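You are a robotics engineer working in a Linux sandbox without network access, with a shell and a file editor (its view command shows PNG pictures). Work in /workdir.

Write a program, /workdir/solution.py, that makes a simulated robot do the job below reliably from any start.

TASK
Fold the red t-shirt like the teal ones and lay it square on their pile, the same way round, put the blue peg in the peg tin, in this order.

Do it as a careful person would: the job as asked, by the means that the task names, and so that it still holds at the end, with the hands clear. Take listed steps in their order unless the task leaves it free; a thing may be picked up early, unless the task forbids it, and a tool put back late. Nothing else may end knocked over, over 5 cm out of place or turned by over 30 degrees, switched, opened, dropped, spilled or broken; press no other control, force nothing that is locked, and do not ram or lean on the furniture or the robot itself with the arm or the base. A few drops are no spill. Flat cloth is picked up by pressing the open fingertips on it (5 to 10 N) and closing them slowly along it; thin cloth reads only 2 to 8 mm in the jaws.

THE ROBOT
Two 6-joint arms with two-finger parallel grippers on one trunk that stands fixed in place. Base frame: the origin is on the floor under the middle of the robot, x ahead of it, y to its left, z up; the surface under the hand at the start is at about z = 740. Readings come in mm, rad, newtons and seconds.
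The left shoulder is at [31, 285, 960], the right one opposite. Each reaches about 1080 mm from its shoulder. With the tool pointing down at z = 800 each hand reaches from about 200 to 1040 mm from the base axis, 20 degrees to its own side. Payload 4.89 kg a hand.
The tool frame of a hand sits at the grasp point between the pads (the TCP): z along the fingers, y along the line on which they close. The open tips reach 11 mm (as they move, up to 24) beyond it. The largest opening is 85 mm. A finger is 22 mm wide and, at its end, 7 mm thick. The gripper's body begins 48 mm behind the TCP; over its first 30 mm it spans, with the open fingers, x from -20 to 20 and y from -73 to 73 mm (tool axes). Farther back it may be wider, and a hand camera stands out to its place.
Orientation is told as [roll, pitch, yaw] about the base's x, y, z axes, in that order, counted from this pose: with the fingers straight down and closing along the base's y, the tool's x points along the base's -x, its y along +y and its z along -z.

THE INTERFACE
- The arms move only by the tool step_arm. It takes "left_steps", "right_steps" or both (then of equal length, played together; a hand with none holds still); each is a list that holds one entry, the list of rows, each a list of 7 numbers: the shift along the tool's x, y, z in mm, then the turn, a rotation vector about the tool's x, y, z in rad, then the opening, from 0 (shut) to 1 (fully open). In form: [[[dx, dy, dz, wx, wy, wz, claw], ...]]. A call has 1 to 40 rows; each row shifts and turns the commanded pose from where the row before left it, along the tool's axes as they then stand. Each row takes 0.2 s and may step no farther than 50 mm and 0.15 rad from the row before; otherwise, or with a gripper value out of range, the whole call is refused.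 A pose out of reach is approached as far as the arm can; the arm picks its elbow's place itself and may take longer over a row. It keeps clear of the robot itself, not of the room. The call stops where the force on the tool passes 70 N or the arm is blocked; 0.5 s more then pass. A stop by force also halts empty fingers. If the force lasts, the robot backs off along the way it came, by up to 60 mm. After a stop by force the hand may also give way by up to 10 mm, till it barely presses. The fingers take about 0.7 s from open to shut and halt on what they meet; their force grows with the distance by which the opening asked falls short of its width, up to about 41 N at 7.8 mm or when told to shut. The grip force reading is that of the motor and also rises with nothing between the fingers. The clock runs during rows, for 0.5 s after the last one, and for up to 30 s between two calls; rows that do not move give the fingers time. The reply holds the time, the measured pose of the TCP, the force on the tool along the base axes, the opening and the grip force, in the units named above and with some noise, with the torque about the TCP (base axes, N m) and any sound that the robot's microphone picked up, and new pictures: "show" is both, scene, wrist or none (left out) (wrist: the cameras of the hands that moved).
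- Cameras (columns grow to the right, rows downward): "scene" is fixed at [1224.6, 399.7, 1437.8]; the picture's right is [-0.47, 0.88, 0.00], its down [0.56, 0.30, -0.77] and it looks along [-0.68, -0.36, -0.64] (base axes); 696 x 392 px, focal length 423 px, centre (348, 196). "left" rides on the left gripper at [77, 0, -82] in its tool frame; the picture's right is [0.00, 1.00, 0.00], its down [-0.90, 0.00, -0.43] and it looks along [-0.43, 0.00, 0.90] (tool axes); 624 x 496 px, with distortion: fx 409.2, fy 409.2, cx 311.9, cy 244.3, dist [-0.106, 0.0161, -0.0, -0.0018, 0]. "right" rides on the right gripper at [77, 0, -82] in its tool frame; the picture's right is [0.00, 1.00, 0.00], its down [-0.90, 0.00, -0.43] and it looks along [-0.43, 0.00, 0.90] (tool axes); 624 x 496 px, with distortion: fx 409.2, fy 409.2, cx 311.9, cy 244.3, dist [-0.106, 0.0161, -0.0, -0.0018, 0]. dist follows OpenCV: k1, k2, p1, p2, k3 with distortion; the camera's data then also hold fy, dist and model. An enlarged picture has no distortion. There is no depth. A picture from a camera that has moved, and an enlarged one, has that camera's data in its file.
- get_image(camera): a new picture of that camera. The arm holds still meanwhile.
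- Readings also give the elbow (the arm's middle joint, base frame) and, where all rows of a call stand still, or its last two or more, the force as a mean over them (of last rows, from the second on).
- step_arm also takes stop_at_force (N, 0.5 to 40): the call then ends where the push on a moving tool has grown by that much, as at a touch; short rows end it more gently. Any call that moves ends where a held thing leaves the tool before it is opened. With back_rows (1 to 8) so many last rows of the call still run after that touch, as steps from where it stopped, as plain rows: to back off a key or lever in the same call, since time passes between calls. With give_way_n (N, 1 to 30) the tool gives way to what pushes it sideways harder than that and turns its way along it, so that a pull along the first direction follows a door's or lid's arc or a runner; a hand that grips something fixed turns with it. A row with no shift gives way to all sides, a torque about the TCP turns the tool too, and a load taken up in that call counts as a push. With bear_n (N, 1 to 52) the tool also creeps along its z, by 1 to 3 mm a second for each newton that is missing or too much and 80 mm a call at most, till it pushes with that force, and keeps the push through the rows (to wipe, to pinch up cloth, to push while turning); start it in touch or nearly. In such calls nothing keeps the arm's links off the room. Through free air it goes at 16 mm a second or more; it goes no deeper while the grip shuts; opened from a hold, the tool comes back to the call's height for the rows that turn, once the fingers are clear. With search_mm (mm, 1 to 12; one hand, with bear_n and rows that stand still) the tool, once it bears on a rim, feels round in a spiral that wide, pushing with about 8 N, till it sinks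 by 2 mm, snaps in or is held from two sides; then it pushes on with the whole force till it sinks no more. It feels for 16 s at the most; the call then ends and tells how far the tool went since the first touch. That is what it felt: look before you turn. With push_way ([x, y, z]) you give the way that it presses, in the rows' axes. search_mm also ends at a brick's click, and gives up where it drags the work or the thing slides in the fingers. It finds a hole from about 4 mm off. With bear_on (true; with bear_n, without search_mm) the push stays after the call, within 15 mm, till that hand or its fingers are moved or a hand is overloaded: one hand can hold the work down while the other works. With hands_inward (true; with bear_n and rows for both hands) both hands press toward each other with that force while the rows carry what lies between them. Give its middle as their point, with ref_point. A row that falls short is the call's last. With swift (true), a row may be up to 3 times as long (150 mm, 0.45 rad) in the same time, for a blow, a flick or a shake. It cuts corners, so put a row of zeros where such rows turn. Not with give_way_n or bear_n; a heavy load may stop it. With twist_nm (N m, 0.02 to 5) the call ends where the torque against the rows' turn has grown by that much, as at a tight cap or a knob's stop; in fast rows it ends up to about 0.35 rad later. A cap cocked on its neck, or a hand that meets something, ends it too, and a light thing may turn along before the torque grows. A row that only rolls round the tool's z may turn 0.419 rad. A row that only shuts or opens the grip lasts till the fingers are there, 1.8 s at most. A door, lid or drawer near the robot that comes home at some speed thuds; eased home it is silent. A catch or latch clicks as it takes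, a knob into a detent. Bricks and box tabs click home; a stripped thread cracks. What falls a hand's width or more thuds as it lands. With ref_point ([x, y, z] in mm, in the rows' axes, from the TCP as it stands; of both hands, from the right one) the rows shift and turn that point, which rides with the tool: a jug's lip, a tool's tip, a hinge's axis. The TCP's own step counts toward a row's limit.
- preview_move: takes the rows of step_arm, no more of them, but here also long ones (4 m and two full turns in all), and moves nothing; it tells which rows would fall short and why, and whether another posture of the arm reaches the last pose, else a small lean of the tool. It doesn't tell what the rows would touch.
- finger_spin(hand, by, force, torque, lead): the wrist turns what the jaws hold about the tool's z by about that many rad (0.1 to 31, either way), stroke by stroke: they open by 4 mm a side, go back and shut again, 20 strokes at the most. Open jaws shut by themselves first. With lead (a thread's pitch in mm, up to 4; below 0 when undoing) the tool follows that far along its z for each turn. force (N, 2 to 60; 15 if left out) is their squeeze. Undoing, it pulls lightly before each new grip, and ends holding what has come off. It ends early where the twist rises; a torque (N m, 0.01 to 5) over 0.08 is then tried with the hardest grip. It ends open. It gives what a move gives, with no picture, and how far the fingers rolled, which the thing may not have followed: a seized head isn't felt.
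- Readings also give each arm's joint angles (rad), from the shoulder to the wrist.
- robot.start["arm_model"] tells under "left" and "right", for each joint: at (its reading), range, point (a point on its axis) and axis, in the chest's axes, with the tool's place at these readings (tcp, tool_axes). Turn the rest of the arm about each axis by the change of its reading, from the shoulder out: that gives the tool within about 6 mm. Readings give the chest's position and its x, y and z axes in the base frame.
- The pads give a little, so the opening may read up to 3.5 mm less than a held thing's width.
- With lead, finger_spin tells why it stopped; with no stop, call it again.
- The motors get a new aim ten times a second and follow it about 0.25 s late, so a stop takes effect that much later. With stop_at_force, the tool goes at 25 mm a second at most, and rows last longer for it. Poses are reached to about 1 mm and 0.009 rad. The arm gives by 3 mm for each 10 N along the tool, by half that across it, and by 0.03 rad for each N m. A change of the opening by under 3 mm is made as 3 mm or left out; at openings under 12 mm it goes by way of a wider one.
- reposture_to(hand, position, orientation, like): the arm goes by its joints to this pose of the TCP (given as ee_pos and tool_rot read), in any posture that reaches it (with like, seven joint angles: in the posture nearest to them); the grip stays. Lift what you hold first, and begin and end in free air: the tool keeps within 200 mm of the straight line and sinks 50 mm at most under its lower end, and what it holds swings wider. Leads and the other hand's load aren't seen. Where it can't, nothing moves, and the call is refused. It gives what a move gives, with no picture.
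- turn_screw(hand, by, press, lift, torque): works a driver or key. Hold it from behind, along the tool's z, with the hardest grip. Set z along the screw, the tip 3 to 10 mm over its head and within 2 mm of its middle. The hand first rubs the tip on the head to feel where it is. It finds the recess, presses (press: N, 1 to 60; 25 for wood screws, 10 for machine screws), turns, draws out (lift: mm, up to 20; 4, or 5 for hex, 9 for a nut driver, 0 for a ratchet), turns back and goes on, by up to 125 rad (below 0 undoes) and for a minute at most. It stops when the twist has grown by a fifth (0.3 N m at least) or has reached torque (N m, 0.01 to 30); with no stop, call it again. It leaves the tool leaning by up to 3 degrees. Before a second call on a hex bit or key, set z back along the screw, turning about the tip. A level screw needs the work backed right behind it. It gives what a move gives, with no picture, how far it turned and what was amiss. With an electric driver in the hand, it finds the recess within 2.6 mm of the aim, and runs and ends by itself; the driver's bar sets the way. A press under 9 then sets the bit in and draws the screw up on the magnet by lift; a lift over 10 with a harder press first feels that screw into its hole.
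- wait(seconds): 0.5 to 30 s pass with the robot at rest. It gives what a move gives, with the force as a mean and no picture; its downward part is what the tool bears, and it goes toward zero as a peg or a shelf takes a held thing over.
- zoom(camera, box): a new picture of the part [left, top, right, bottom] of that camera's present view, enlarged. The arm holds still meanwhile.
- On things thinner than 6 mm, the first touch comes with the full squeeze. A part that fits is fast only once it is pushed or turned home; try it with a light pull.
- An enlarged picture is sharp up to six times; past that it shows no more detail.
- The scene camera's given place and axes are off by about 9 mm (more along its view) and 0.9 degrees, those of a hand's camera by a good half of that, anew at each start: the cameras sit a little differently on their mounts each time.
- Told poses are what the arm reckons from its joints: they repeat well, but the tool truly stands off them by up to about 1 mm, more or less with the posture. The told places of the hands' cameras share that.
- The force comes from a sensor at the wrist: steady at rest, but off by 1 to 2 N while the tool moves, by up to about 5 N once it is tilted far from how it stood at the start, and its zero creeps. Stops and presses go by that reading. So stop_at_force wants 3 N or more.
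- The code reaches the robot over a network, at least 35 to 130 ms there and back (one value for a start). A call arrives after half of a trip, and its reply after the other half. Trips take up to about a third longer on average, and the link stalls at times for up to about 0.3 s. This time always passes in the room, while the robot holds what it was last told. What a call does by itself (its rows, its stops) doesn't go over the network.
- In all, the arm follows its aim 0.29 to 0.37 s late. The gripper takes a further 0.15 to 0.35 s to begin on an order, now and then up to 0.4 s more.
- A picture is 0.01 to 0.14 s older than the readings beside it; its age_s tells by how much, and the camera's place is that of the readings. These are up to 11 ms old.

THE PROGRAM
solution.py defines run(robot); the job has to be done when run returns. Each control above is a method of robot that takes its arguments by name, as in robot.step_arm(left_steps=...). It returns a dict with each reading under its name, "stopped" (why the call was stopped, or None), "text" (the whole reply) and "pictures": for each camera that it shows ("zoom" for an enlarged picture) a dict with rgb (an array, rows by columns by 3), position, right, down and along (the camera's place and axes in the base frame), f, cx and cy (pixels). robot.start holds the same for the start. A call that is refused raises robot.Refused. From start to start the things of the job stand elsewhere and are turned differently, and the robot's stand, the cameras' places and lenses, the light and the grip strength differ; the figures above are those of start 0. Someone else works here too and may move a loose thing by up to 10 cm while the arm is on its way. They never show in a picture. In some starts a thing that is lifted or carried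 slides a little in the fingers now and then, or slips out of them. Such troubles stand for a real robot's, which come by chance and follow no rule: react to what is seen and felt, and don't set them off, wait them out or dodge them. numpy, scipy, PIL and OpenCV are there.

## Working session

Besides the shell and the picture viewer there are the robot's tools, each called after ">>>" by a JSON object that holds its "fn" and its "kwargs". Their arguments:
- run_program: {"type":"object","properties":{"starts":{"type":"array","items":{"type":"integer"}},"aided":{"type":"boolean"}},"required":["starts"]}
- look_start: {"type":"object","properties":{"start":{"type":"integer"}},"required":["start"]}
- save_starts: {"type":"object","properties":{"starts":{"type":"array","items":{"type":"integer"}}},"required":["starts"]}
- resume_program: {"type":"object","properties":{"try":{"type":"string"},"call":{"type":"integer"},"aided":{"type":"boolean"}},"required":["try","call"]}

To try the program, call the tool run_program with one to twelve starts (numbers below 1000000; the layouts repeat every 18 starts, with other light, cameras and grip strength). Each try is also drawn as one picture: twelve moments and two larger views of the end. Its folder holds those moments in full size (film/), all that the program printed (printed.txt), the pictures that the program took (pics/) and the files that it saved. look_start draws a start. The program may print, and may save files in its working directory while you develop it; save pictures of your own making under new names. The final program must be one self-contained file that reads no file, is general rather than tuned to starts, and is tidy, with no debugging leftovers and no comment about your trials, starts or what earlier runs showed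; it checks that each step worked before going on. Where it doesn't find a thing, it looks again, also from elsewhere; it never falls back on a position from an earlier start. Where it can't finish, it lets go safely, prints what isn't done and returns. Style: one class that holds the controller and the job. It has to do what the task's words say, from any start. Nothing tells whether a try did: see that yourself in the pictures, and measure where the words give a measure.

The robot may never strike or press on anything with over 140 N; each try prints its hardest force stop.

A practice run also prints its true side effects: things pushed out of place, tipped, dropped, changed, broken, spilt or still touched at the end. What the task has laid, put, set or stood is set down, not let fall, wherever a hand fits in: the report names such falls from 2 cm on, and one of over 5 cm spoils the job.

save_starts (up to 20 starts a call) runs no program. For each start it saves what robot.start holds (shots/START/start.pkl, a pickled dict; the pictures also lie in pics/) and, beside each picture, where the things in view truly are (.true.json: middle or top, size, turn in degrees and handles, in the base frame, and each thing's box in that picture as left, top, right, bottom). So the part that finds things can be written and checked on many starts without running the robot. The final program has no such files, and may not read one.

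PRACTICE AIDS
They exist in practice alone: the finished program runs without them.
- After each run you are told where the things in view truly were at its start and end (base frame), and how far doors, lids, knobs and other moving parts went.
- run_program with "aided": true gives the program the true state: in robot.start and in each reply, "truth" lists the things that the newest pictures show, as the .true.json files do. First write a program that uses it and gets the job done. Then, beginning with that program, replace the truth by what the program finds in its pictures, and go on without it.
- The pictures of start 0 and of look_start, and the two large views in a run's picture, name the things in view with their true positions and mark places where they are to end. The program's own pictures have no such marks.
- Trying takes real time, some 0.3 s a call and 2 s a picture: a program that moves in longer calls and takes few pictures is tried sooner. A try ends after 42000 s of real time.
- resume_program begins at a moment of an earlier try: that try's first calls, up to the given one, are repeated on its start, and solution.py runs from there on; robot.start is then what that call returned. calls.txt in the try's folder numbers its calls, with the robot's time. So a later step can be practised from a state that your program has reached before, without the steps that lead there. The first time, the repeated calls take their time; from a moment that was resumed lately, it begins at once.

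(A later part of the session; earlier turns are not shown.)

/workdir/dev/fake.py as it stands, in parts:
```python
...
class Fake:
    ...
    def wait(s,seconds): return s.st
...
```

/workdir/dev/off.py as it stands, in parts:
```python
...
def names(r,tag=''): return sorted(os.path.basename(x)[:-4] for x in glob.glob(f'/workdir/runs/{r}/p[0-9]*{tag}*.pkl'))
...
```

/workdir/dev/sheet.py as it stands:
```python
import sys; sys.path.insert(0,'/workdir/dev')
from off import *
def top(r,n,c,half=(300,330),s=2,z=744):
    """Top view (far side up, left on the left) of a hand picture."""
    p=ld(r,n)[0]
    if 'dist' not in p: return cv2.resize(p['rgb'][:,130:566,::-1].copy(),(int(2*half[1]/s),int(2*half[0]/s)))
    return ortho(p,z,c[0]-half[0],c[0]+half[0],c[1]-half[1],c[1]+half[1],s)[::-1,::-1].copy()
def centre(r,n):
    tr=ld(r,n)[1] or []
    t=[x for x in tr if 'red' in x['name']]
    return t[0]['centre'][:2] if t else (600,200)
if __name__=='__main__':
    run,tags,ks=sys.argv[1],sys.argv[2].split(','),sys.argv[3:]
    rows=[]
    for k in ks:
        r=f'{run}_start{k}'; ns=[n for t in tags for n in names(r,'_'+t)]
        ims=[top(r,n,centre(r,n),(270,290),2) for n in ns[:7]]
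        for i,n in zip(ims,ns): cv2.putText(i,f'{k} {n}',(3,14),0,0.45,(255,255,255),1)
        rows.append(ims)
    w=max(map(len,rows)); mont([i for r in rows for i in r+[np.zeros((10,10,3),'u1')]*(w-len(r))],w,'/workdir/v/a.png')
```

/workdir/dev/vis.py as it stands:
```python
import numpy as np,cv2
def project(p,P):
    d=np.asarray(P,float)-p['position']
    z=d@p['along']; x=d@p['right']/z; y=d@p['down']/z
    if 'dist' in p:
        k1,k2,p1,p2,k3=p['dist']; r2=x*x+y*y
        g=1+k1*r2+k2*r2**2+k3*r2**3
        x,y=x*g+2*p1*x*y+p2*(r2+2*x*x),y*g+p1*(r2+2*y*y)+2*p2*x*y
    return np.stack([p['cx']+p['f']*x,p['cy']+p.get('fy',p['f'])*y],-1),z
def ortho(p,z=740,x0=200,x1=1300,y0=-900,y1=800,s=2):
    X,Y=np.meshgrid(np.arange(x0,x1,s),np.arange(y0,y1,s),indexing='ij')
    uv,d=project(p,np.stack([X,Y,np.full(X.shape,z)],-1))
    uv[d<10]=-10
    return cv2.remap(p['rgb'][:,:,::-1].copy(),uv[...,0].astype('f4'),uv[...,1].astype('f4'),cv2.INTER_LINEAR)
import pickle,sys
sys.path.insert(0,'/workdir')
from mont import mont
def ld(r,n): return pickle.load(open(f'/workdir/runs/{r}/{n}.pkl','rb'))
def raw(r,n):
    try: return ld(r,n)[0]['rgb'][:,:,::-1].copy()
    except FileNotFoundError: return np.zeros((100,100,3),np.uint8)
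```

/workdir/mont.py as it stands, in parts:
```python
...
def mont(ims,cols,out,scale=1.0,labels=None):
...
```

View /workdir/v/a.png

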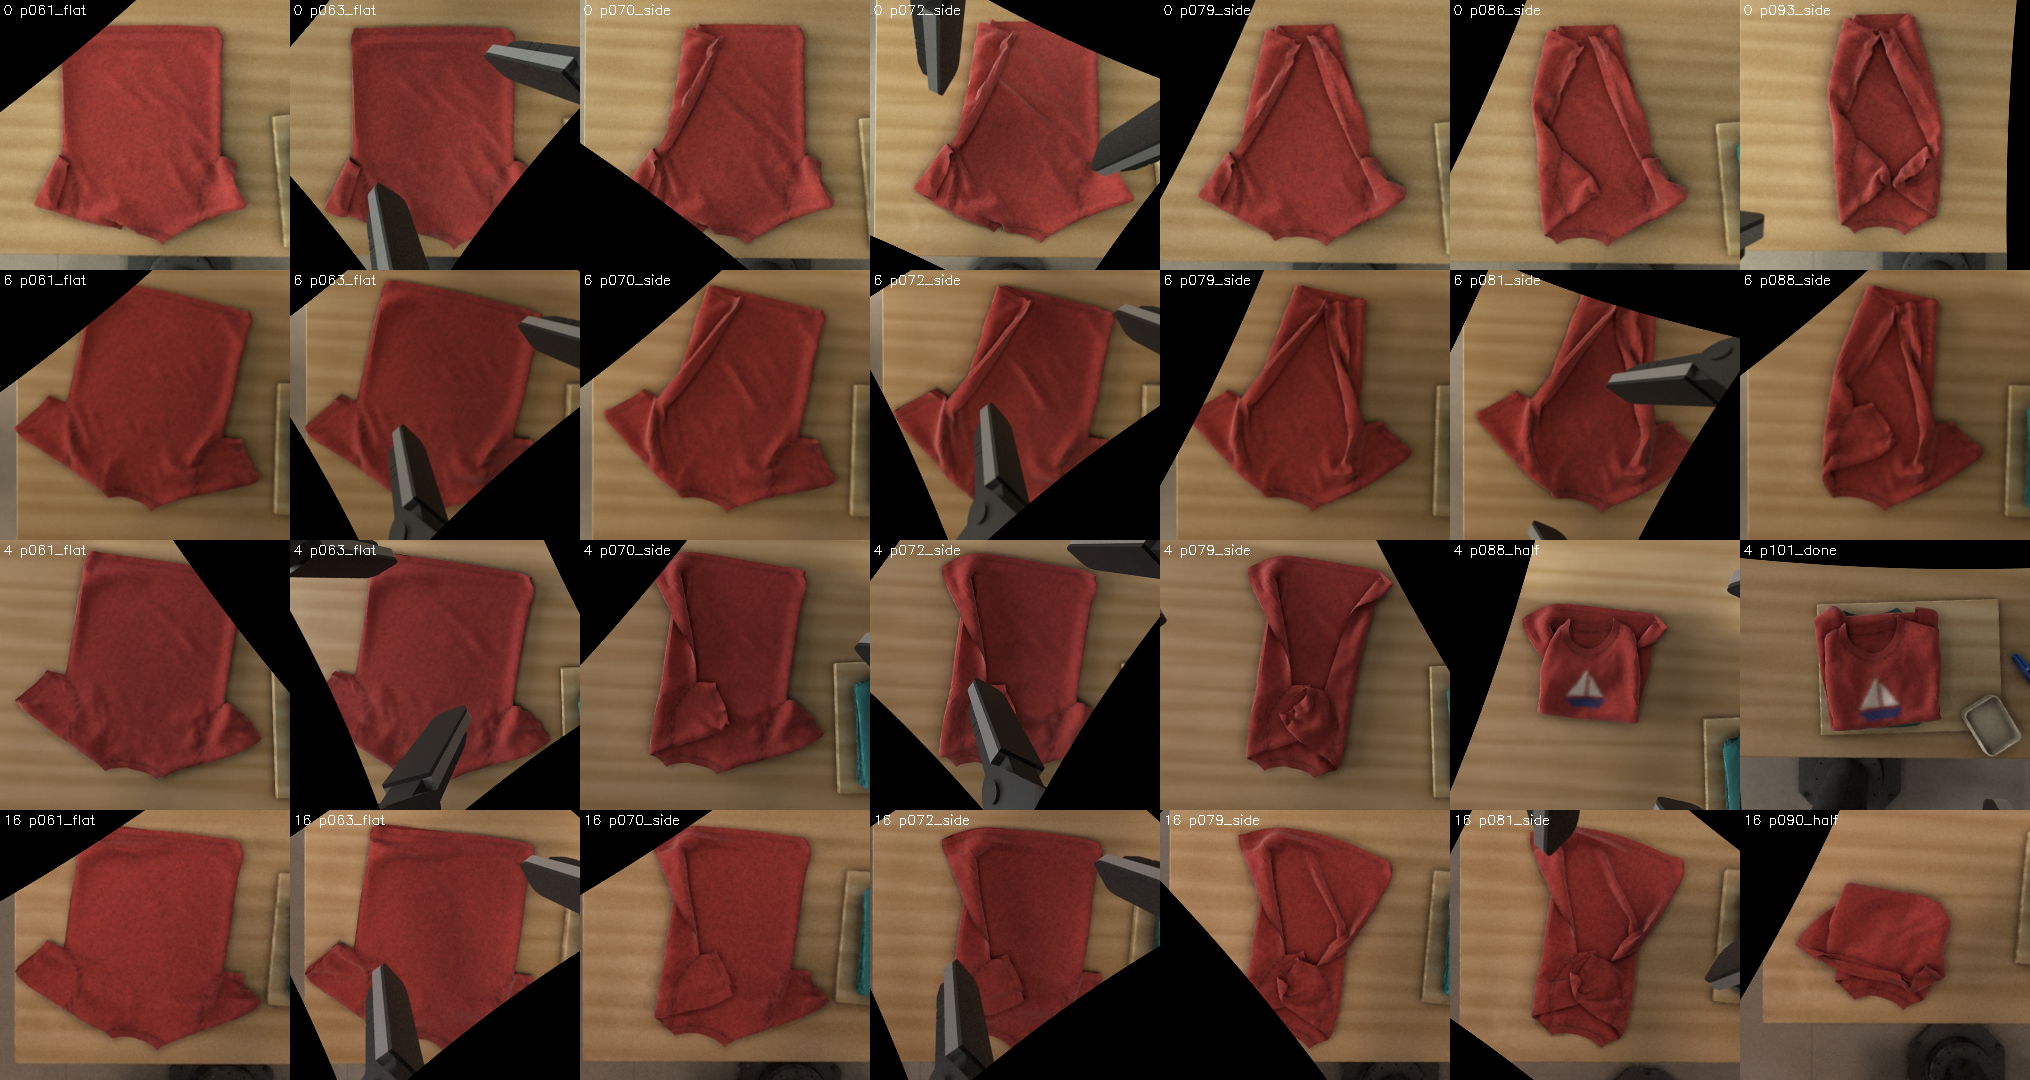

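```bash
cd /workdir; for k in 7 13 8 9 1 10 12 5; do echo "== $k"; grep -B3 Traceback runs/008_start$k/log.txt | head -3 | cut -c1-330; done; cat dev/off.py; python3 - <<'E'
import sys; sys.path.insert(0,'/workdir/dev')
from sheet import *
ims=[]
for k in (0,6,4,16):
    r=f'008_start{k}'
    ns=[names(r,'_side')[-1]]+names(r,'_half')[:1]+names(r,'_done')
    for n in ns[:4]:
        p=ld(r,n)[0]
        if 'dist' in p: i=top(r,n,centre(r,n),(240 if 'side' in n else 160,)*2,(480 if 'side' in n else 320)/420,744 if 'done' not in n else 800)
        else: i=cv2.resize(p['rgb'][:,150:542,::-1].copy(),(420,420))
        cv2.putText(i,f'{k} {n}',(3,14),0,0.45,(255,255,255),1); ims.append(i)
mont(ims,4,'/workdir/v/a.png')
E
```

```text
== 7
#99 t=159.7 real 2426 n=17 l [377, 256, 798] F [0.2, -0.7, 0.1] w 2.5; r [367, 129, 786] F [-0.2, 0.8, 0.0] w 3.2; left hand out of reach, approached as far as the arm can: row 17 (row 17: the arm would meet the robot's body; short by 16.0 mm and 0.0 rad)
#100 pic scene end [[368, 186, 751], [381, 156, 746], [496, 201, 757], [510, 173, 745]] [369, 193, 742] 797
#101 t=161.5 real 2478 n=6 l [377, 256, 804] F [0.3, -0.4, -0.3] w 34.6; r [358, 128, 793] F [-0.3, 0.3, -0.7] w 33.8; left hand out of reach, approached as far as the arm can: row 2 (row 2: the arm would meet the robot's body; short by 9.0 mm and 0.0 rad)
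== 13
#97 t=172.4 real 2604 n=3 l [342, 254, 767] F [0.4, 0.0, 1.0] w 44.5; r [346, 125, 766] F [0.7, -0.1, 0.6] w 44.5;
#98 t=173.9 real 2632 n=4 l [364, 254, 769] F [-0.4, 0.4, 0.8] w 0.0; r [368, 126, 768] F [0.0, -0.7, 0.6] w 1.6;
#99 t=177.7 real 2707 n=15 l [765, 266, 787] F [-0.1, 0.5, -0.3] w 0.0; r [764, 134, 787] F [0.4, 0.5, 0.1] w 1.6;
== 8
#101 t=155.2 real 2216 n=3 l [782, 258, 768] F [-0.6, 0.1, 0.9] w 44.0; r [778, 128, 767] F [-0.4, 0.3, 0.6] w 44.8;
#102 t=156.7 real 2264 n=4 l [760, 259, 772] F [-0.3, -0.7, 0.2] w 2.8; r [758, 130, 771] F [0.4, -0.1, 0.5] w 2.4;
#103 t=160.2 real 2393 n=15 l [386, 268, 803] F [0.4, -0.1, 0.6] w 2.8; r [381, 137, 800] F [-0.1, -0.5, 0.1] w 2.4; left hand out of reach, approached as far as the arm can: row 14 (row 14: the arm would meet the robot's body; short by 4.0 mm and 0.0 rad)
== 9
#85 t=129.9 real 1983 n=3 l [763, 276, 767] F [1.1, -0.6, 0.8] w 43.9; r [738, 150, 767] F [-0.6, 0.3, -0.6] w 43.9;
#86 t=131.4 real 2016 n=4 l [742, 280, 770] F [2.4, -0.2, 0.7] w 3.6; r [717, 154, 771] F [0.0, -0.2, 0.2] w 1.6;
#87 t=135.2 real 2128 n=15 l [423, 346, 803] F [-1.6, -0.6, -0.5] w 3.6; r [384, 223, 786] F [0.7, 0.2, 0.5] w 1.6; left hand out of reach, approached as far as the arm can: row 15 (row 15: the arm would meet the robot's body; short by 22.0 mm and 0.0 rad)
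== 1
#43 t=61.8 real 796 n=4 l [889, -80, 937] F [-0.9, 0.0, -0.5] w 4.4; r [495, -268, 935] F [0.3, 0.1, 0.1] w 2.8;
#44 t=64.8 real 906 n=10 l [774, 173, 1184] F [-0.2, -0.5, 0.4] w 4.4; r [774, -268, 1185] F [-0.2, 0.7, 0.1] w 2.8;
#45 t=67.6 real 988 n=12 l [775, 218, 1184] F [-0.3, 1.0, 1.5] w 0.0; r [774, -314, 1185] F [0.9, -0.3, -0.2] w 2.8; stopped in row 10 (left hand): the force on the tool changed by as much as was asked; the commanded pose now lies on the row's line, as far along as the tool got
== 10
#97 t=148.5 real 2190 n=3 l [789, 265, 768] F [-0.5, 0.0, 0.4] w 44.9; r [763, 139, 766] F [0.6, 0.3, 0.8] w 44.9;
#98 t=150.0 real 2239 n=4 l [768, 269, 771] F [0.2, 0.3, 0.5] w 3.6; r [743, 144, 770] F [0.9, -0.2, -0.1] w 3.1;
#99 t=153.6 real 2377 n=15 l [422, 338, 809] F [0.7, -0.5, 0.2] w 3.6; r [386, 214, 798] F [2.1, -1.0, 0.6] w 3.1; left hand out of reach, approached as far as the arm can: row 14 (row 14: the arm would meet the robot's body; short by 14.0 mm and 0.0 rad)
== 12
#74 t=111.7 real 1831 n=3 l [791, 109, 764] F [0.6, -0.8, 1.3] w 44.4;
#75 t=113.2 real 1875 n=4 l [790, 130, 767] F [0.2, -1.7, 3.1] w 1.7;
#76 t=116.2 real 1948 n=11 l [776, 246, 775] F [-0.3, 0.0, 1.0] w 0.3;
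== 5
#97 t=151.6 real 2277 n=3 l [806, 381, 766] F [0.4, -0.6, 0.1] w 44.4; r [801, 239, 765] F [-0.3, -0.5, 3.3] w 44.8;
#98 t=153.0 real 2330 n=4 l [785, 381, 770] F [1.0, -0.2, 0.8] w 3.7; r [781, 238, 770] F [-0.1, 0.3, -0.2] w 1.1;
#99 t=157.3 real 2472 n=19 l [429, 381, 804] F [-0.9, 1.1, 0.2] w 3.7; r [425, 252, 803] F [1.9, 0.9, 0.1] w 1.1; left hand out of reach, approached as far as the arm can: row 18 (row 18: the arm would meet the robot's body; short by 4.0 mm and 0.0 rad)
"""Offline helpers: rebuild a Folder from a try's pickles."""
import sys,glob,os; sys.path.insert(0,'/workdir/dev')
from vis import *
import lib
class R:
    def get_image(s,camera): return {'pictures':{camera:s.p}}
def folder(k=0,cls=None):
    rb=R(); rb.start=pickle.load(open(f'/workdir/shots/{k%18}/start.pkl','rb')); return (cls or lib.Folder)(rb)
def names(r,tag=''): return sorted(os.path.basename(x)[:-4] for x in glob.glob(f'/workdir/runs/{r}/p[0-9]*{tag}*.pkl'))
def shot(f,r,n,use_mount=True):
    p,tr,mount,pose,table=ld(r,n); f.robot.p=p; f.table=table
    h=[x for x in open(f'/workdir/runs/{r}/log.txt') if x.startswith(f'#{int(n[1:4])} pic')][0].split()[2]
    f.lens[h]=(np.array([[p['f'],0,p['cx']],[0,p['fy'],p['cy']],[0,0,1]]),np.array(p['dist'],float))
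    if use_mount: f.mount[h]=mount
    sh=f.snap(h); sh['pose']=pose; sh['rgb']=p['rgb']; sh['truth']=tr; return sh
```

View /workdir/v/a.png

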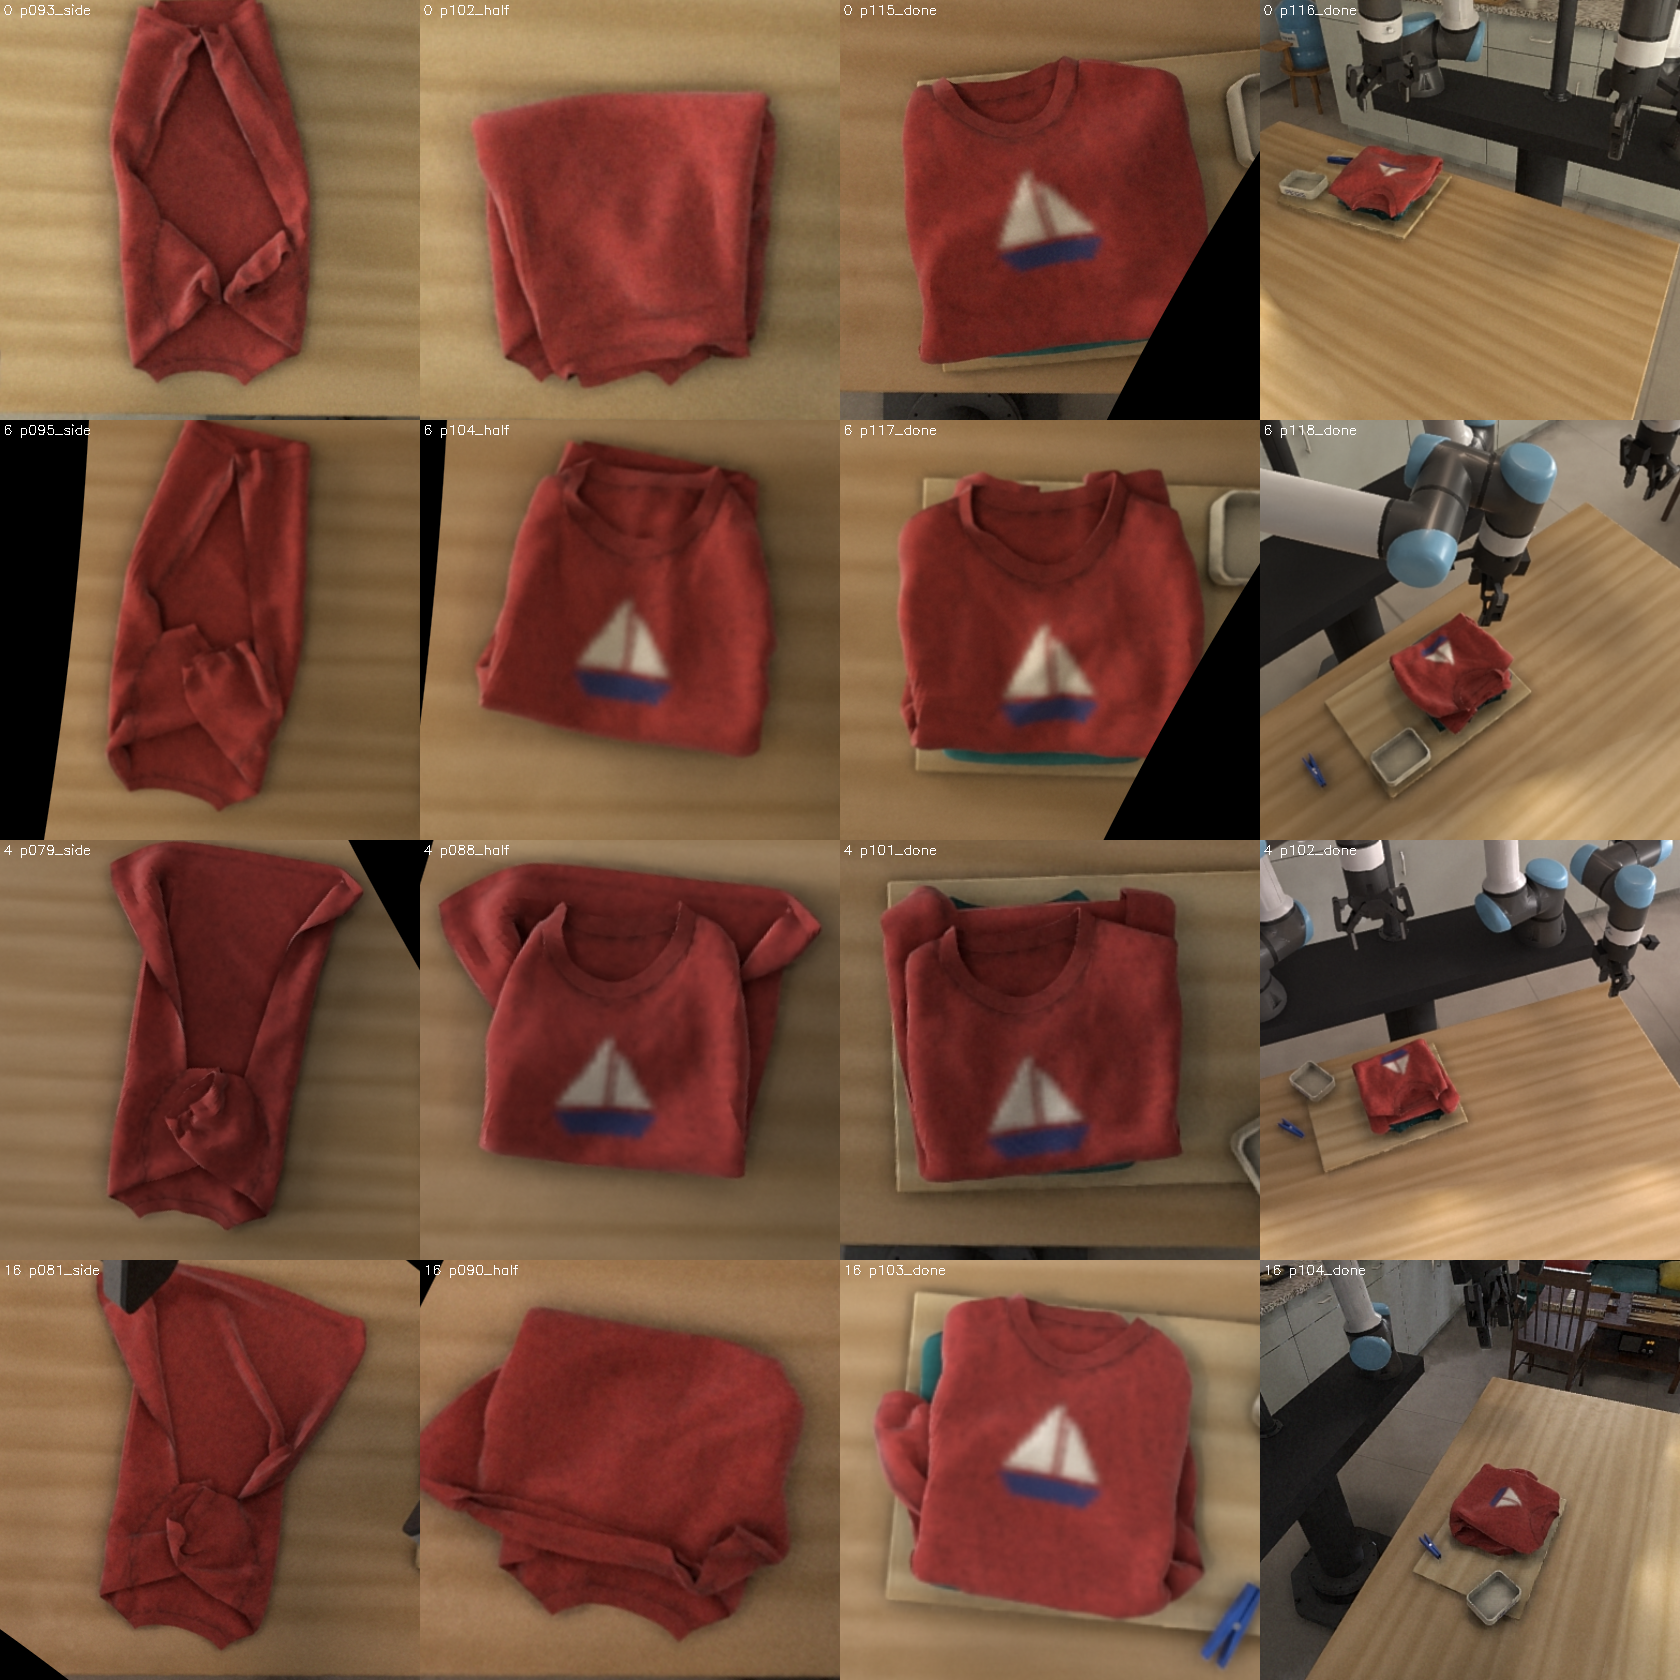

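```bash
cd /workdir; which gcc cc g++ clang; python3 - <<'E'
import sys; sys.path.insert(0,'/workdir/dev')
from sheet import *
ims=[]
for k in (7,13,8,9,10,12,5):
    r=f'008_start{k}'
    s=names(r,'_side')
    ns=[names(r,'_flat')[0]]+[s[0],s[len(s)//2],s[-1]]
    for n in ns[:4]:
        i=top(r,n,centre(r,n),(260,290),580/300)
        cv2.putText(i,f'{k} {n}',(3,14),0,0.45,(255,255,255),1); ims.append(i)
ims=[ims[4*j+i] for i in range(4) for j in range(7)]
mont(ims,7,'/workdir/v/a.png')
E
sed -n '/#4[0-5] /p' runs/008_start1/log.txt | cut -c1-200; sed -n '/#9[4-9] /p' runs/008_start13/log.txt | cut -c1-200
```

```text
#40 t=57.3 real 660 n=8 l [888, -86, 795] F [0.7, 0.9, -0.6] w 44.0; r [495, -268, 792] F [0.1, 0.0, 0.9] w 44.4;
#41 t=58.6 real 682 n=3 l [887, -87, 766] F [-0.3, 2.5, 3.5] w 44.0; r [495, -268, 764] F [0.1, -0.4, 1.5] w 44.4;
#42 t=60.3 real 742 n=1 l [887, -88, 768] F [0.9, 0.5, 3.7] w 4.8; r [496, -268, 765] F [0.2, -0.9, 3.6] w 2.8;
#43 t=61.8 real 796 n=4 l [889, -80, 937] F [-0.9, 0.0, -0.5] w 4.4; r [495, -268, 935] F [0.3, 0.1, 0.1] w 2.8;
#44 t=64.8 real 906 n=10 l [774, 173, 1184] F [-0.2, -0.5, 0.4] w 4.4; r [774, -268, 1185] F [-0.2, 0.7, 0.1] w 2.8;
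#45 t=67.6 real 988 n=12 l [775, 218, 1184] F [-0.3, 1.0, 1.5] w 0.0; r [774, -314, 1185] F [0.9, -0.3, -0.2] w 2.8; stopped in row 10 (left hand): the force on the tool changed by as much as was aske
#94 t=167.7 real 2583 n=6 l [539, 189, 1235] F [0.4, 0.0, 0.4] w 85.0;
#95 pic left side [[739, 217, 762], [744, 171, 759], [480, 203, 764], [481, 162, 752]] [354, 192, 742] 769
#96 t=171.0 real 2593 n=12 l [342, 254, 796] F [0.7, -0.4, 1.0] w 44.5; r [346, 125, 796] F [0.0, 0.0, 0.4] w 44.5;
#97 t=172.4 real 2604 n=3 l [342, 254, 767] F [0.4, 0.0, 1.0] w 44.5; r [346, 125, 766] F [0.7, -0.1, 0.6] w 44.5;
#98 t=173.9 real 2632 n=4 l [364, 254, 769] F [-0.4, 0.4, 0.8] w 0.0; r [368, 126, 768] F [0.0, -0.7, 0.6] w 1.6;
#99 t=177.7 real 2707 n=15 l [765, 266, 787] F [-0.1, 0.5, -0.3] w 0.0; r [764, 134, 787] F [0.4, 0.5, 0.1] w 1.6;which: no gcc in (/usr/local/sbin:/usr/local/bin:/usr/sbin:/usr/bin:/sbin:/bin)
which: no cc in (/usr/local/sbin:/usr/local/bin:/usr/sbin:/usr/bin:/sbin:/bin)
which: no g++ in (/usr/local/sbin:/usr/local/bin:/usr/sbin:/usr/bin:/sbin:/bin)
which: no clang in (/usr/local/sbin:/usr/local/bin:/usr/sbin:/usr/bin:/sbin:/bin)
```

View /workdir/v/a.png

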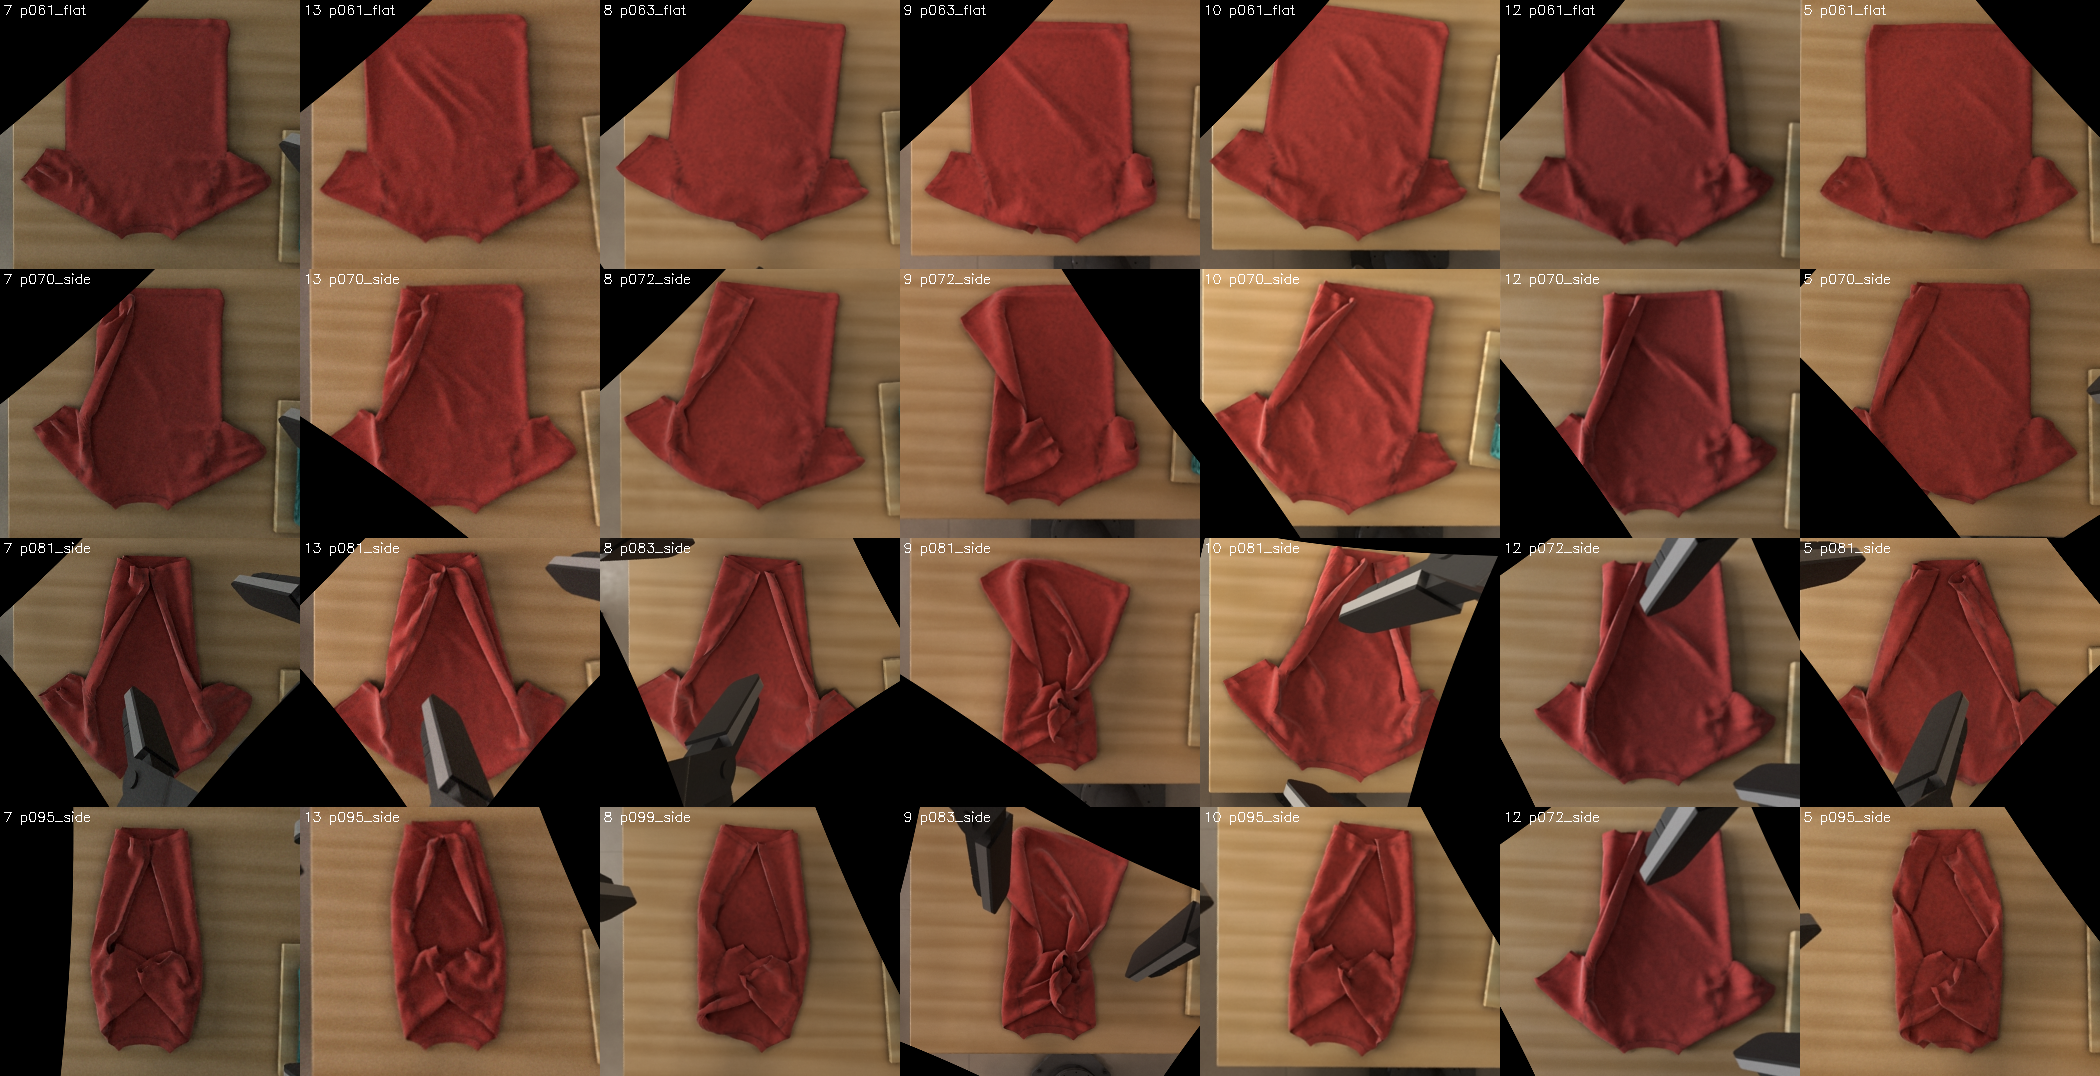

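```bash
cd /workdir; cp solution.py dev/sol008.py; cat > solution.py <<'E'
import time
def run(robot):
    t=time.time()
    for i in range(3): robot.wait(seconds=1)
    print(round(t%10000),round(time.time()%10000))
E
```

```text
(no output)
```

>>> {"fn": "resume_program", "kwargs": {"try": "008_start7", "call": 2}}

```text
start 7: the program ran to its end; ended at 6 s after 3 calls; force stops 0; side effects: none; picture: runs/009_start7/film.png
truly, at the start (base frame, mm): red t-shirt middle [743.0, 320.0, 778.0], its own corners (two of the hem, then the upper outer ends) [[757.0, 248.0, 741.0], [730.0, 317.0, 741.0], [826.0, 389.0, 741.0], [669.0, 256.0, 741.0]], the middle of its top edge [738.0, 399.0, 747.0], 19% lying open; blue peg middle [372.0, -373.0, 758.0], turned -101.0 degrees; linen tin top [462.0, -441.0, 753.0], turned -103.0 degrees; peg tin middle [462.0, -443.0, 763.0], turned -103.0 degrees; folded teal t-shirt middle [428.0, -181.0, 781.0], turned -91.0 degrees; linen board middle [425.0, -251.0, 745.0], turned -92.0 degrees; folded teal t-shirt middle [427.0, -191.0, 760.0], turned -93.0 degrees
truly, at the end (base frame, mm): red t-shirt middle [743.0, 320.0, 778.0], its own corners (two of the hem, then the upper outer ends) [[757.0, 248.0, 741.0], [730.0, 317.0, 741.0], [826.0, 389.0, 741.0], [669.0, 256.0, 741.0]], the middle of its top edge [738.0, 399.0, 747.0], 19% lying open; blue peg middle [372.0, -373.0, 758.0], turned -101.0 degrees; linen tin top [462.0, -441.0, 753.0], turned -103.0 degrees
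8394 8406
```

>>> {"fn": "resume_program", "kwargs": {"try": "008_start8", "call": 2}}

```text
start 8: the program ran to its end; ended at 7 s after 3 calls; force stops 0; side effects: none; picture: runs/010_start8/film.png
truly, at the start (base frame, mm): red t-shirt middle [767.0, 304.0, 778.0], its own corners (two of the hem, then the upper outer ends) [[777.0, 231.0, 741.0], [754.0, 302.0, 741.0], [855.0, 367.0, 741.0], [689.0, 245.0, 741.0]], the middle of its top edge [768.0, 384.0, 747.0], 19% lying open; blue peg middle [411.0, -429.0, 757.0], turned 109.0 degrees; linen tin top [548.0, -386.0, 754.0], turned -25.0 degrees; peg tin middle [548.0, -386.0, 764.0], turned -25.0 degrees; folded teal t-shirt middle [464.0, -168.0, 781.0], turned -85.0 degrees; linen board middle [468.0, -238.0, 745.0], turned -86.0 degrees; folded teal t-shirt middle [466.0, -174.0, 760.0], turned -87.0 degrees
truly, at the end (base frame, mm): red t-shirt middle [767.0, 304.0, 778.0], its own corners (two of the hem, then the upper outer ends) [[777.0, 231.0, 741.0], [754.0, 302.0, 741.0], [855.0, 367.0, 741.0], [689.0, 245.0, 741.0]], the middle of its top edge [768.0, 384.0, 747.0], 19% lying open; blue peg middle [411.0, -429.0, 757.0], turned 109.0 degrees; linen tin top [548.0, -386.0, 754.0], turned -25.0 degrees
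8477 8487
```

```bash
cd /workdir; python3 - <<'E'
import sys,re; sys.path.insert(0,'/workdir/dev')
from sheet import *
for k in (0,6,4):
    r=f'008_start{k}'
    for n in (names(r,'_side')[-1],names(r,'_half')[0],names(r,'_done')[0]):
        t=[x for x in ld(r,n)[1] if 'red' in x['name']][0]
        print(k,n,{a:(np.round(b).astype(int).tolist() if not isinstance(b,(str,dict)) else b) for a,b in t.items() if a not in('name','box','own_corners')})
print([x for x in ld(r,names(r,'_pile')[0])[1] if 'teal' in x['name']])
for k in (0,7,16,13,8,9,6,1,10,4,12,5):
    out=[]
    for l in open(f'/workdir/runs/008_start{k}/log.txt'):
        m=re.findall(r'[lr] \[(-?\d+), (-?\d+), (\d+)\] F \[(.*?)\] w ([\d.]+)',l)
        if 'as much' in l and len(m)==2: out.append((round(np.hypot(int(m[0][0])-int(m[1][0]),int(m[0][1])-int(m[1][1]))),m[0][4],m[1][4],m[0][3].split(',')[1]))
    print(k,out)
r='008_start6'
ims=[top(r,n,(469,27),(150,150),0.6,785) for n in (names(r,'_pile')[0],names(r,'_done')[0])]
p=ld(r,names(r,'_done')[1])[0]['rgb'][150:330,220:400,::-1]; ims.append(cv2.resize(p,(500,500),interpolation=cv2.INTER_CUBIC))
mont(ims,3,'/workdir/v/a.png')
E
cat dev/fake.py
```

```text
0 p093_side {'centre': [615, 165, 748], 'corners': [[839, 109, 743], [833, 249, 744], [427, 250, 748], [445, 64, 752]], 'top_z': 780, 'lies_open': 1, 'neck': [422, 175, 742]}
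0 p102_half {'centre': [521, 156, 753], 'corners': [[618, 58, 753], [600, 266, 758], [420, 250, 747], [426, 68, 762]], 'top_z': 786, 'lies_open': 0, 'neck': [415, 175, 742]}
0 p115_done {'centre': [529, -211, 807], 'corners': [[641, -303, 790], [631, -107, 798], [423, -120, 805], [450, -319, 806]], 'top_z': 830, 'lies_open': 0, 'neck': [637, -172, 793]}
6 p095_side {'centre': [568, 386, 748], 'corners': [[800, 417, 742], [374, 485, 743], [376, 336, 757], [772, 280, 747]], 'top_z': 775, 'lies_open': 1, 'neck': [374, 430, 742]}
6 p104_half {'centre': [669, 367, 754], 'corners': [[805, 419, 742], [611, 479, 770], [576, 281, 771], [775, 276, 752]], 'top_z': 791, 'lies_open': 0, 'neck': [780, 361, 755]}
6 p117_done {'centre': [468, 23, 805], 'corners': [[588, -63, 798], [542, 130, 813], [384, 125, 811], [375, -66, 809]], 'top_z': 835, 'lies_open': 0, 'neck': [566, 30, 818]}
4 p079_side {'centre': [562, 252, 747], 'corners': [[773, 365, 742], [391, 371, 747], [370, 191, 746], [744, 96, 762]], 'top_z': 772, 'lies_open': 1, 'neck': [372, 287, 743]}
4 p088_half {'centre': [667, 234, 753], 'corners': [[777, 366, 742], [592, 339, 754], [576, 143, 762], [776, 105, 744]], 'top_z': 785, 'lies_open': 0, 'neck': [762, 237, 746]}
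4 p101_done {'centre': [443, -118, 802], 'corners': [[551, -219, 793], [541, 1, 802], [345, -27, 800], [363, -225, 809]], 'top_z': 823, 'lies_open': 0, 'neck': [527, -98, 806]}
[{'name': 'folded teal t-shirt', 'centre': [452.0, -105.0, 781.0], 'size': [189.0, 229.0, 21.0], 'yaw': -86.0, 'tilt': 0, 'foot_top_z': [771.0, 792.0]}, {'name': 'folded teal t-shirt', 'centre': [454.0, -112.0, 760.0], 'size': [189.0, 229.0, 21.0], 'yaw': -89.0, 'tilt': 0, 'foot_top_z': [748.0, 772.0]}]
0 [(507, '4.4', '3.6', ' -3.3'), (314, '2.0', '2.4', ' -3.4')]
7 [(515, '4.0', '3.2', ' -3.5'), (333, '1.4', '2.5', ' -3.4')]
16 [(517, '3.1', '3.1', ' -1.5'), (312, '2.3', '2.7', ' -1.5')]
13 [(517, '3.9', '3.9', ' -2.2'), (322, '2.0', '2.3', ' -2.4')]
8 [(512, '4.0', '3.6', ' -2.9'), (322, '1.6', '1.6', ' -2.8')]
9 [(509, '4.4', '4.4', ' -2.7'), (311, '2.0', '2.3', ' -2.7')]
6 [(518, '4.4', '3.2', ' -3.3'), (323, '2.3', '2.1', ' -3.5')]
1 [(532, '0.0', '2.8', ' 1.0')]
10 [(517, '3.1', '3.1', ' -2.5'), (316, '2.9', '2.4', ' -2.7')]
4 [(514, '3.5', '3.2', ' -2.7'), (314, '2.6', '2.6', ' -3.2')]
12 [(517, '4.1', '3.5', ' -3.1'), (341, '1.7', '1.7', ' -3.5')]
5 [(511, '3.7', '4.8', ' -3.0'), (296, '3.3', '3.0', ' -2.8')]
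"""Kinematic dry run with made-up outlines: checks row limits, reach and code paths."""
import sys,json,pickle,os,numpy as np
from scipy.spatial.transform import Rotation as Rot
sys.path.insert(0,'/workdir'); import solution as S
R0=np.diag([-1.,1,-1])
GEO={0: (370, 457, 532, -211, 7, 842, 307), 1: (420, 208, 631, -462, -2, 843, 62), 4: (270, 559, 451, -106, 4, 716, 388), 5: (319, 608, 521, -66, 3, 706, 485), 6: (269, 659, 468, 27, 0, 651, 518), 7: (270, 459, 426, -181, 0, 743, 320), 8: (270, 460, 462, -169, 5, 767, 304), 9: (321, 509, 521, -156, -2, 776, 338), 10: (319, 509, 554, -133, -6, 779, 367), 12: (269, 558, 466, -117, -2, 752, 435), 13: (269, 459, 454, -187, 8, 757, 315), 16: (421, 610, 661, -13, -3, 873, 470), 11: (420, 505, 616, -116, -7, 906, 404), 17: (420, 508, 629, -165, -1, 876, 334)}
def dense(p):
    p=np.vstack([p,p[:1]]); return np.vstack([np.linspace(a,b,int(np.linalg.norm(a-b)/1.5)+2) for a,b in zip(p,p[1:])])
class Fake:
    class Refused(Exception): pass
    def __init__(s,k):
        s.start=pickle.load(open(f'/workdir/shots/{k}/start.pkl','rb')); s.st=dict(s.start); s.st['text']=''; s.st['stopped']=None; s.k=k; s.worst={}
    def step_arm(s,swift=False,**kw):
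        s.st=dict(s.st);m=3 if swift else 1; s.st['stopped']=None
        for h in('left','right'):
            if h+'_steps' not in kw: continue
            rows=kw[h+'_steps'][0]; assert 1<=len(rows)<=40
            p=np.array(s.st[h+'_ee_pos']);R=Rot.from_euler('xyz',s.st[h+'_tool_rot']).as_matrix()@R0
            for i,r in enumerate(rows):
                r=np.array(r); assert np.linalg.norm(r[:3])<=50*m and np.linalg.norm(r[3:6])<=.15*m and 0<=r[6]<=1,(h,r)
                p=p+R@r[:3];R=R@Rot.from_rotvec(r[3:6]).as_matrix()
                f=s.f; st=f.stretch(h,p,R); lean=np.arccos(min(1,-R[2,2])); roll=f.wrap(f.angle(-R[:,0])-f.heading(h,p-242*R[:,2]))
                w=s.worst.setdefault((f.robot.tag,h[0]),[0,0,0,9999]); w[:]=max(w[0],st),max(w[1],lean),max(w[2],abs(roll)),min(w[3],f.distance(h,p[:2]))
                if 'stop_at_force' in kw and i>=len(rows)*0.4: s.st['stopped']='as much as was asked'; break
            s.st[h+'_ee_pos']=p.tolist();s.st[h+'_tool_rot']=Rot.from_matrix(R@R0).as_euler('xyz').tolist();s.st[h+'_gripper_width']=max(4,85*r[6])
        s.st['t']+=0.6+0.2*len(rows); return s.st
    def get_image(s,camera): return dict(s.st,pictures={camera:s.start['pictures'][camera]})
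    def wait(s,seconds): return s.st
def patch(fk):
    n,l,px,py,pa,hx,hy=GEO[fk.k]; F=S.Folder
    def survey(f):
        fk.f=f; f.edges={'near':n,'left':l,'right':l-1228}; f.seen={'shirt':f.square(np.array([hx,hy]),100.)}
    def find_pile(f): f.pile=(np.array([px,py],float),np.radians(pa)); f.pile_size=np.array([222.,186]); f.pile_top=52
    def find(f,region=None):
        f.seen['shirt']=find2(f,f.seen['shirt'] if region is None else region); return f.seen['shirt']
    def find2(f,region):
        f.look('left',region,380); t=f.robot.tag
        if t=='heap': f._N=np.array([hx-95.,hy-35]); return dense(f.world((f._N,0.4),[[0,0],[60,80],[230,10],[230,-15],[120,-80],[30,-50]]))
        if t=='mid':
            a=f._T; d=np.linalg.norm(a-f._N); return dense(f.world((f._N,f.angle(a-f._N)),[[0,0],[60,80],[d+10,10],[d+10,-15],[120,-80],[30,-50]]))
        if t=='C': return dense(f.world(f.place,np.array([[0,255],[50,160],[300,160],[300,-160],[50,-160],[0,-255]])+[110,0]))
        if t=='flat': return dense(f.world(f.place,f.pattern()))
        if t=='side':
            f._n=getattr(f,'_n',0)+1
            return dense(f.world(f.place,f.pattern() if f._n<2*len(S.VAR[fk.k][2]) else [[0,93],[435,93],[435,-93],[0,-93]]))
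        if t=='half': return dense(f.world(f.place,np.array([[0,93],[222,93],[222,-93],[0,-93]])+[222*(S.VAR[fk.k][6]=='df'),0]))
    sw=F._sw=getattr(F,'_sw',F.swing)
    def swing(f,*a): sw(f,*a); f._T=f.aim['left'][:2].copy()
    F.survey,F.find_pile,F.feel_pile,F.see_shirt,F.swing=survey,find_pile,lambda f:None,find,swing
    F.blobs=lambda f,*a:[(f.square(f.pile[0],100),True)]
if __name__=='__main__':
    os.makedirs('/tmp/dry',exist_ok=True); os.chdir('/tmp/dry')
    for k in sys.argv[1:]:
        fk=Fake(int(k)); patch(fk); S.run(fk); f=fk.f
        print(k,'t',round(fk.st['t']),'place',(f.place[0]-[f.edges['near'],f.edges['left']]).round(),round(f.place[1],2),{k:np.round(v,2).tolist() for k,v in fk.worst.items() if v[0]>802 or v[1]>0.6 or v[2]>2.9 or v[3]<300})
        if 'Traceback' in open('log.txt').read(): print(open('log.txt').read()[-900:])
```

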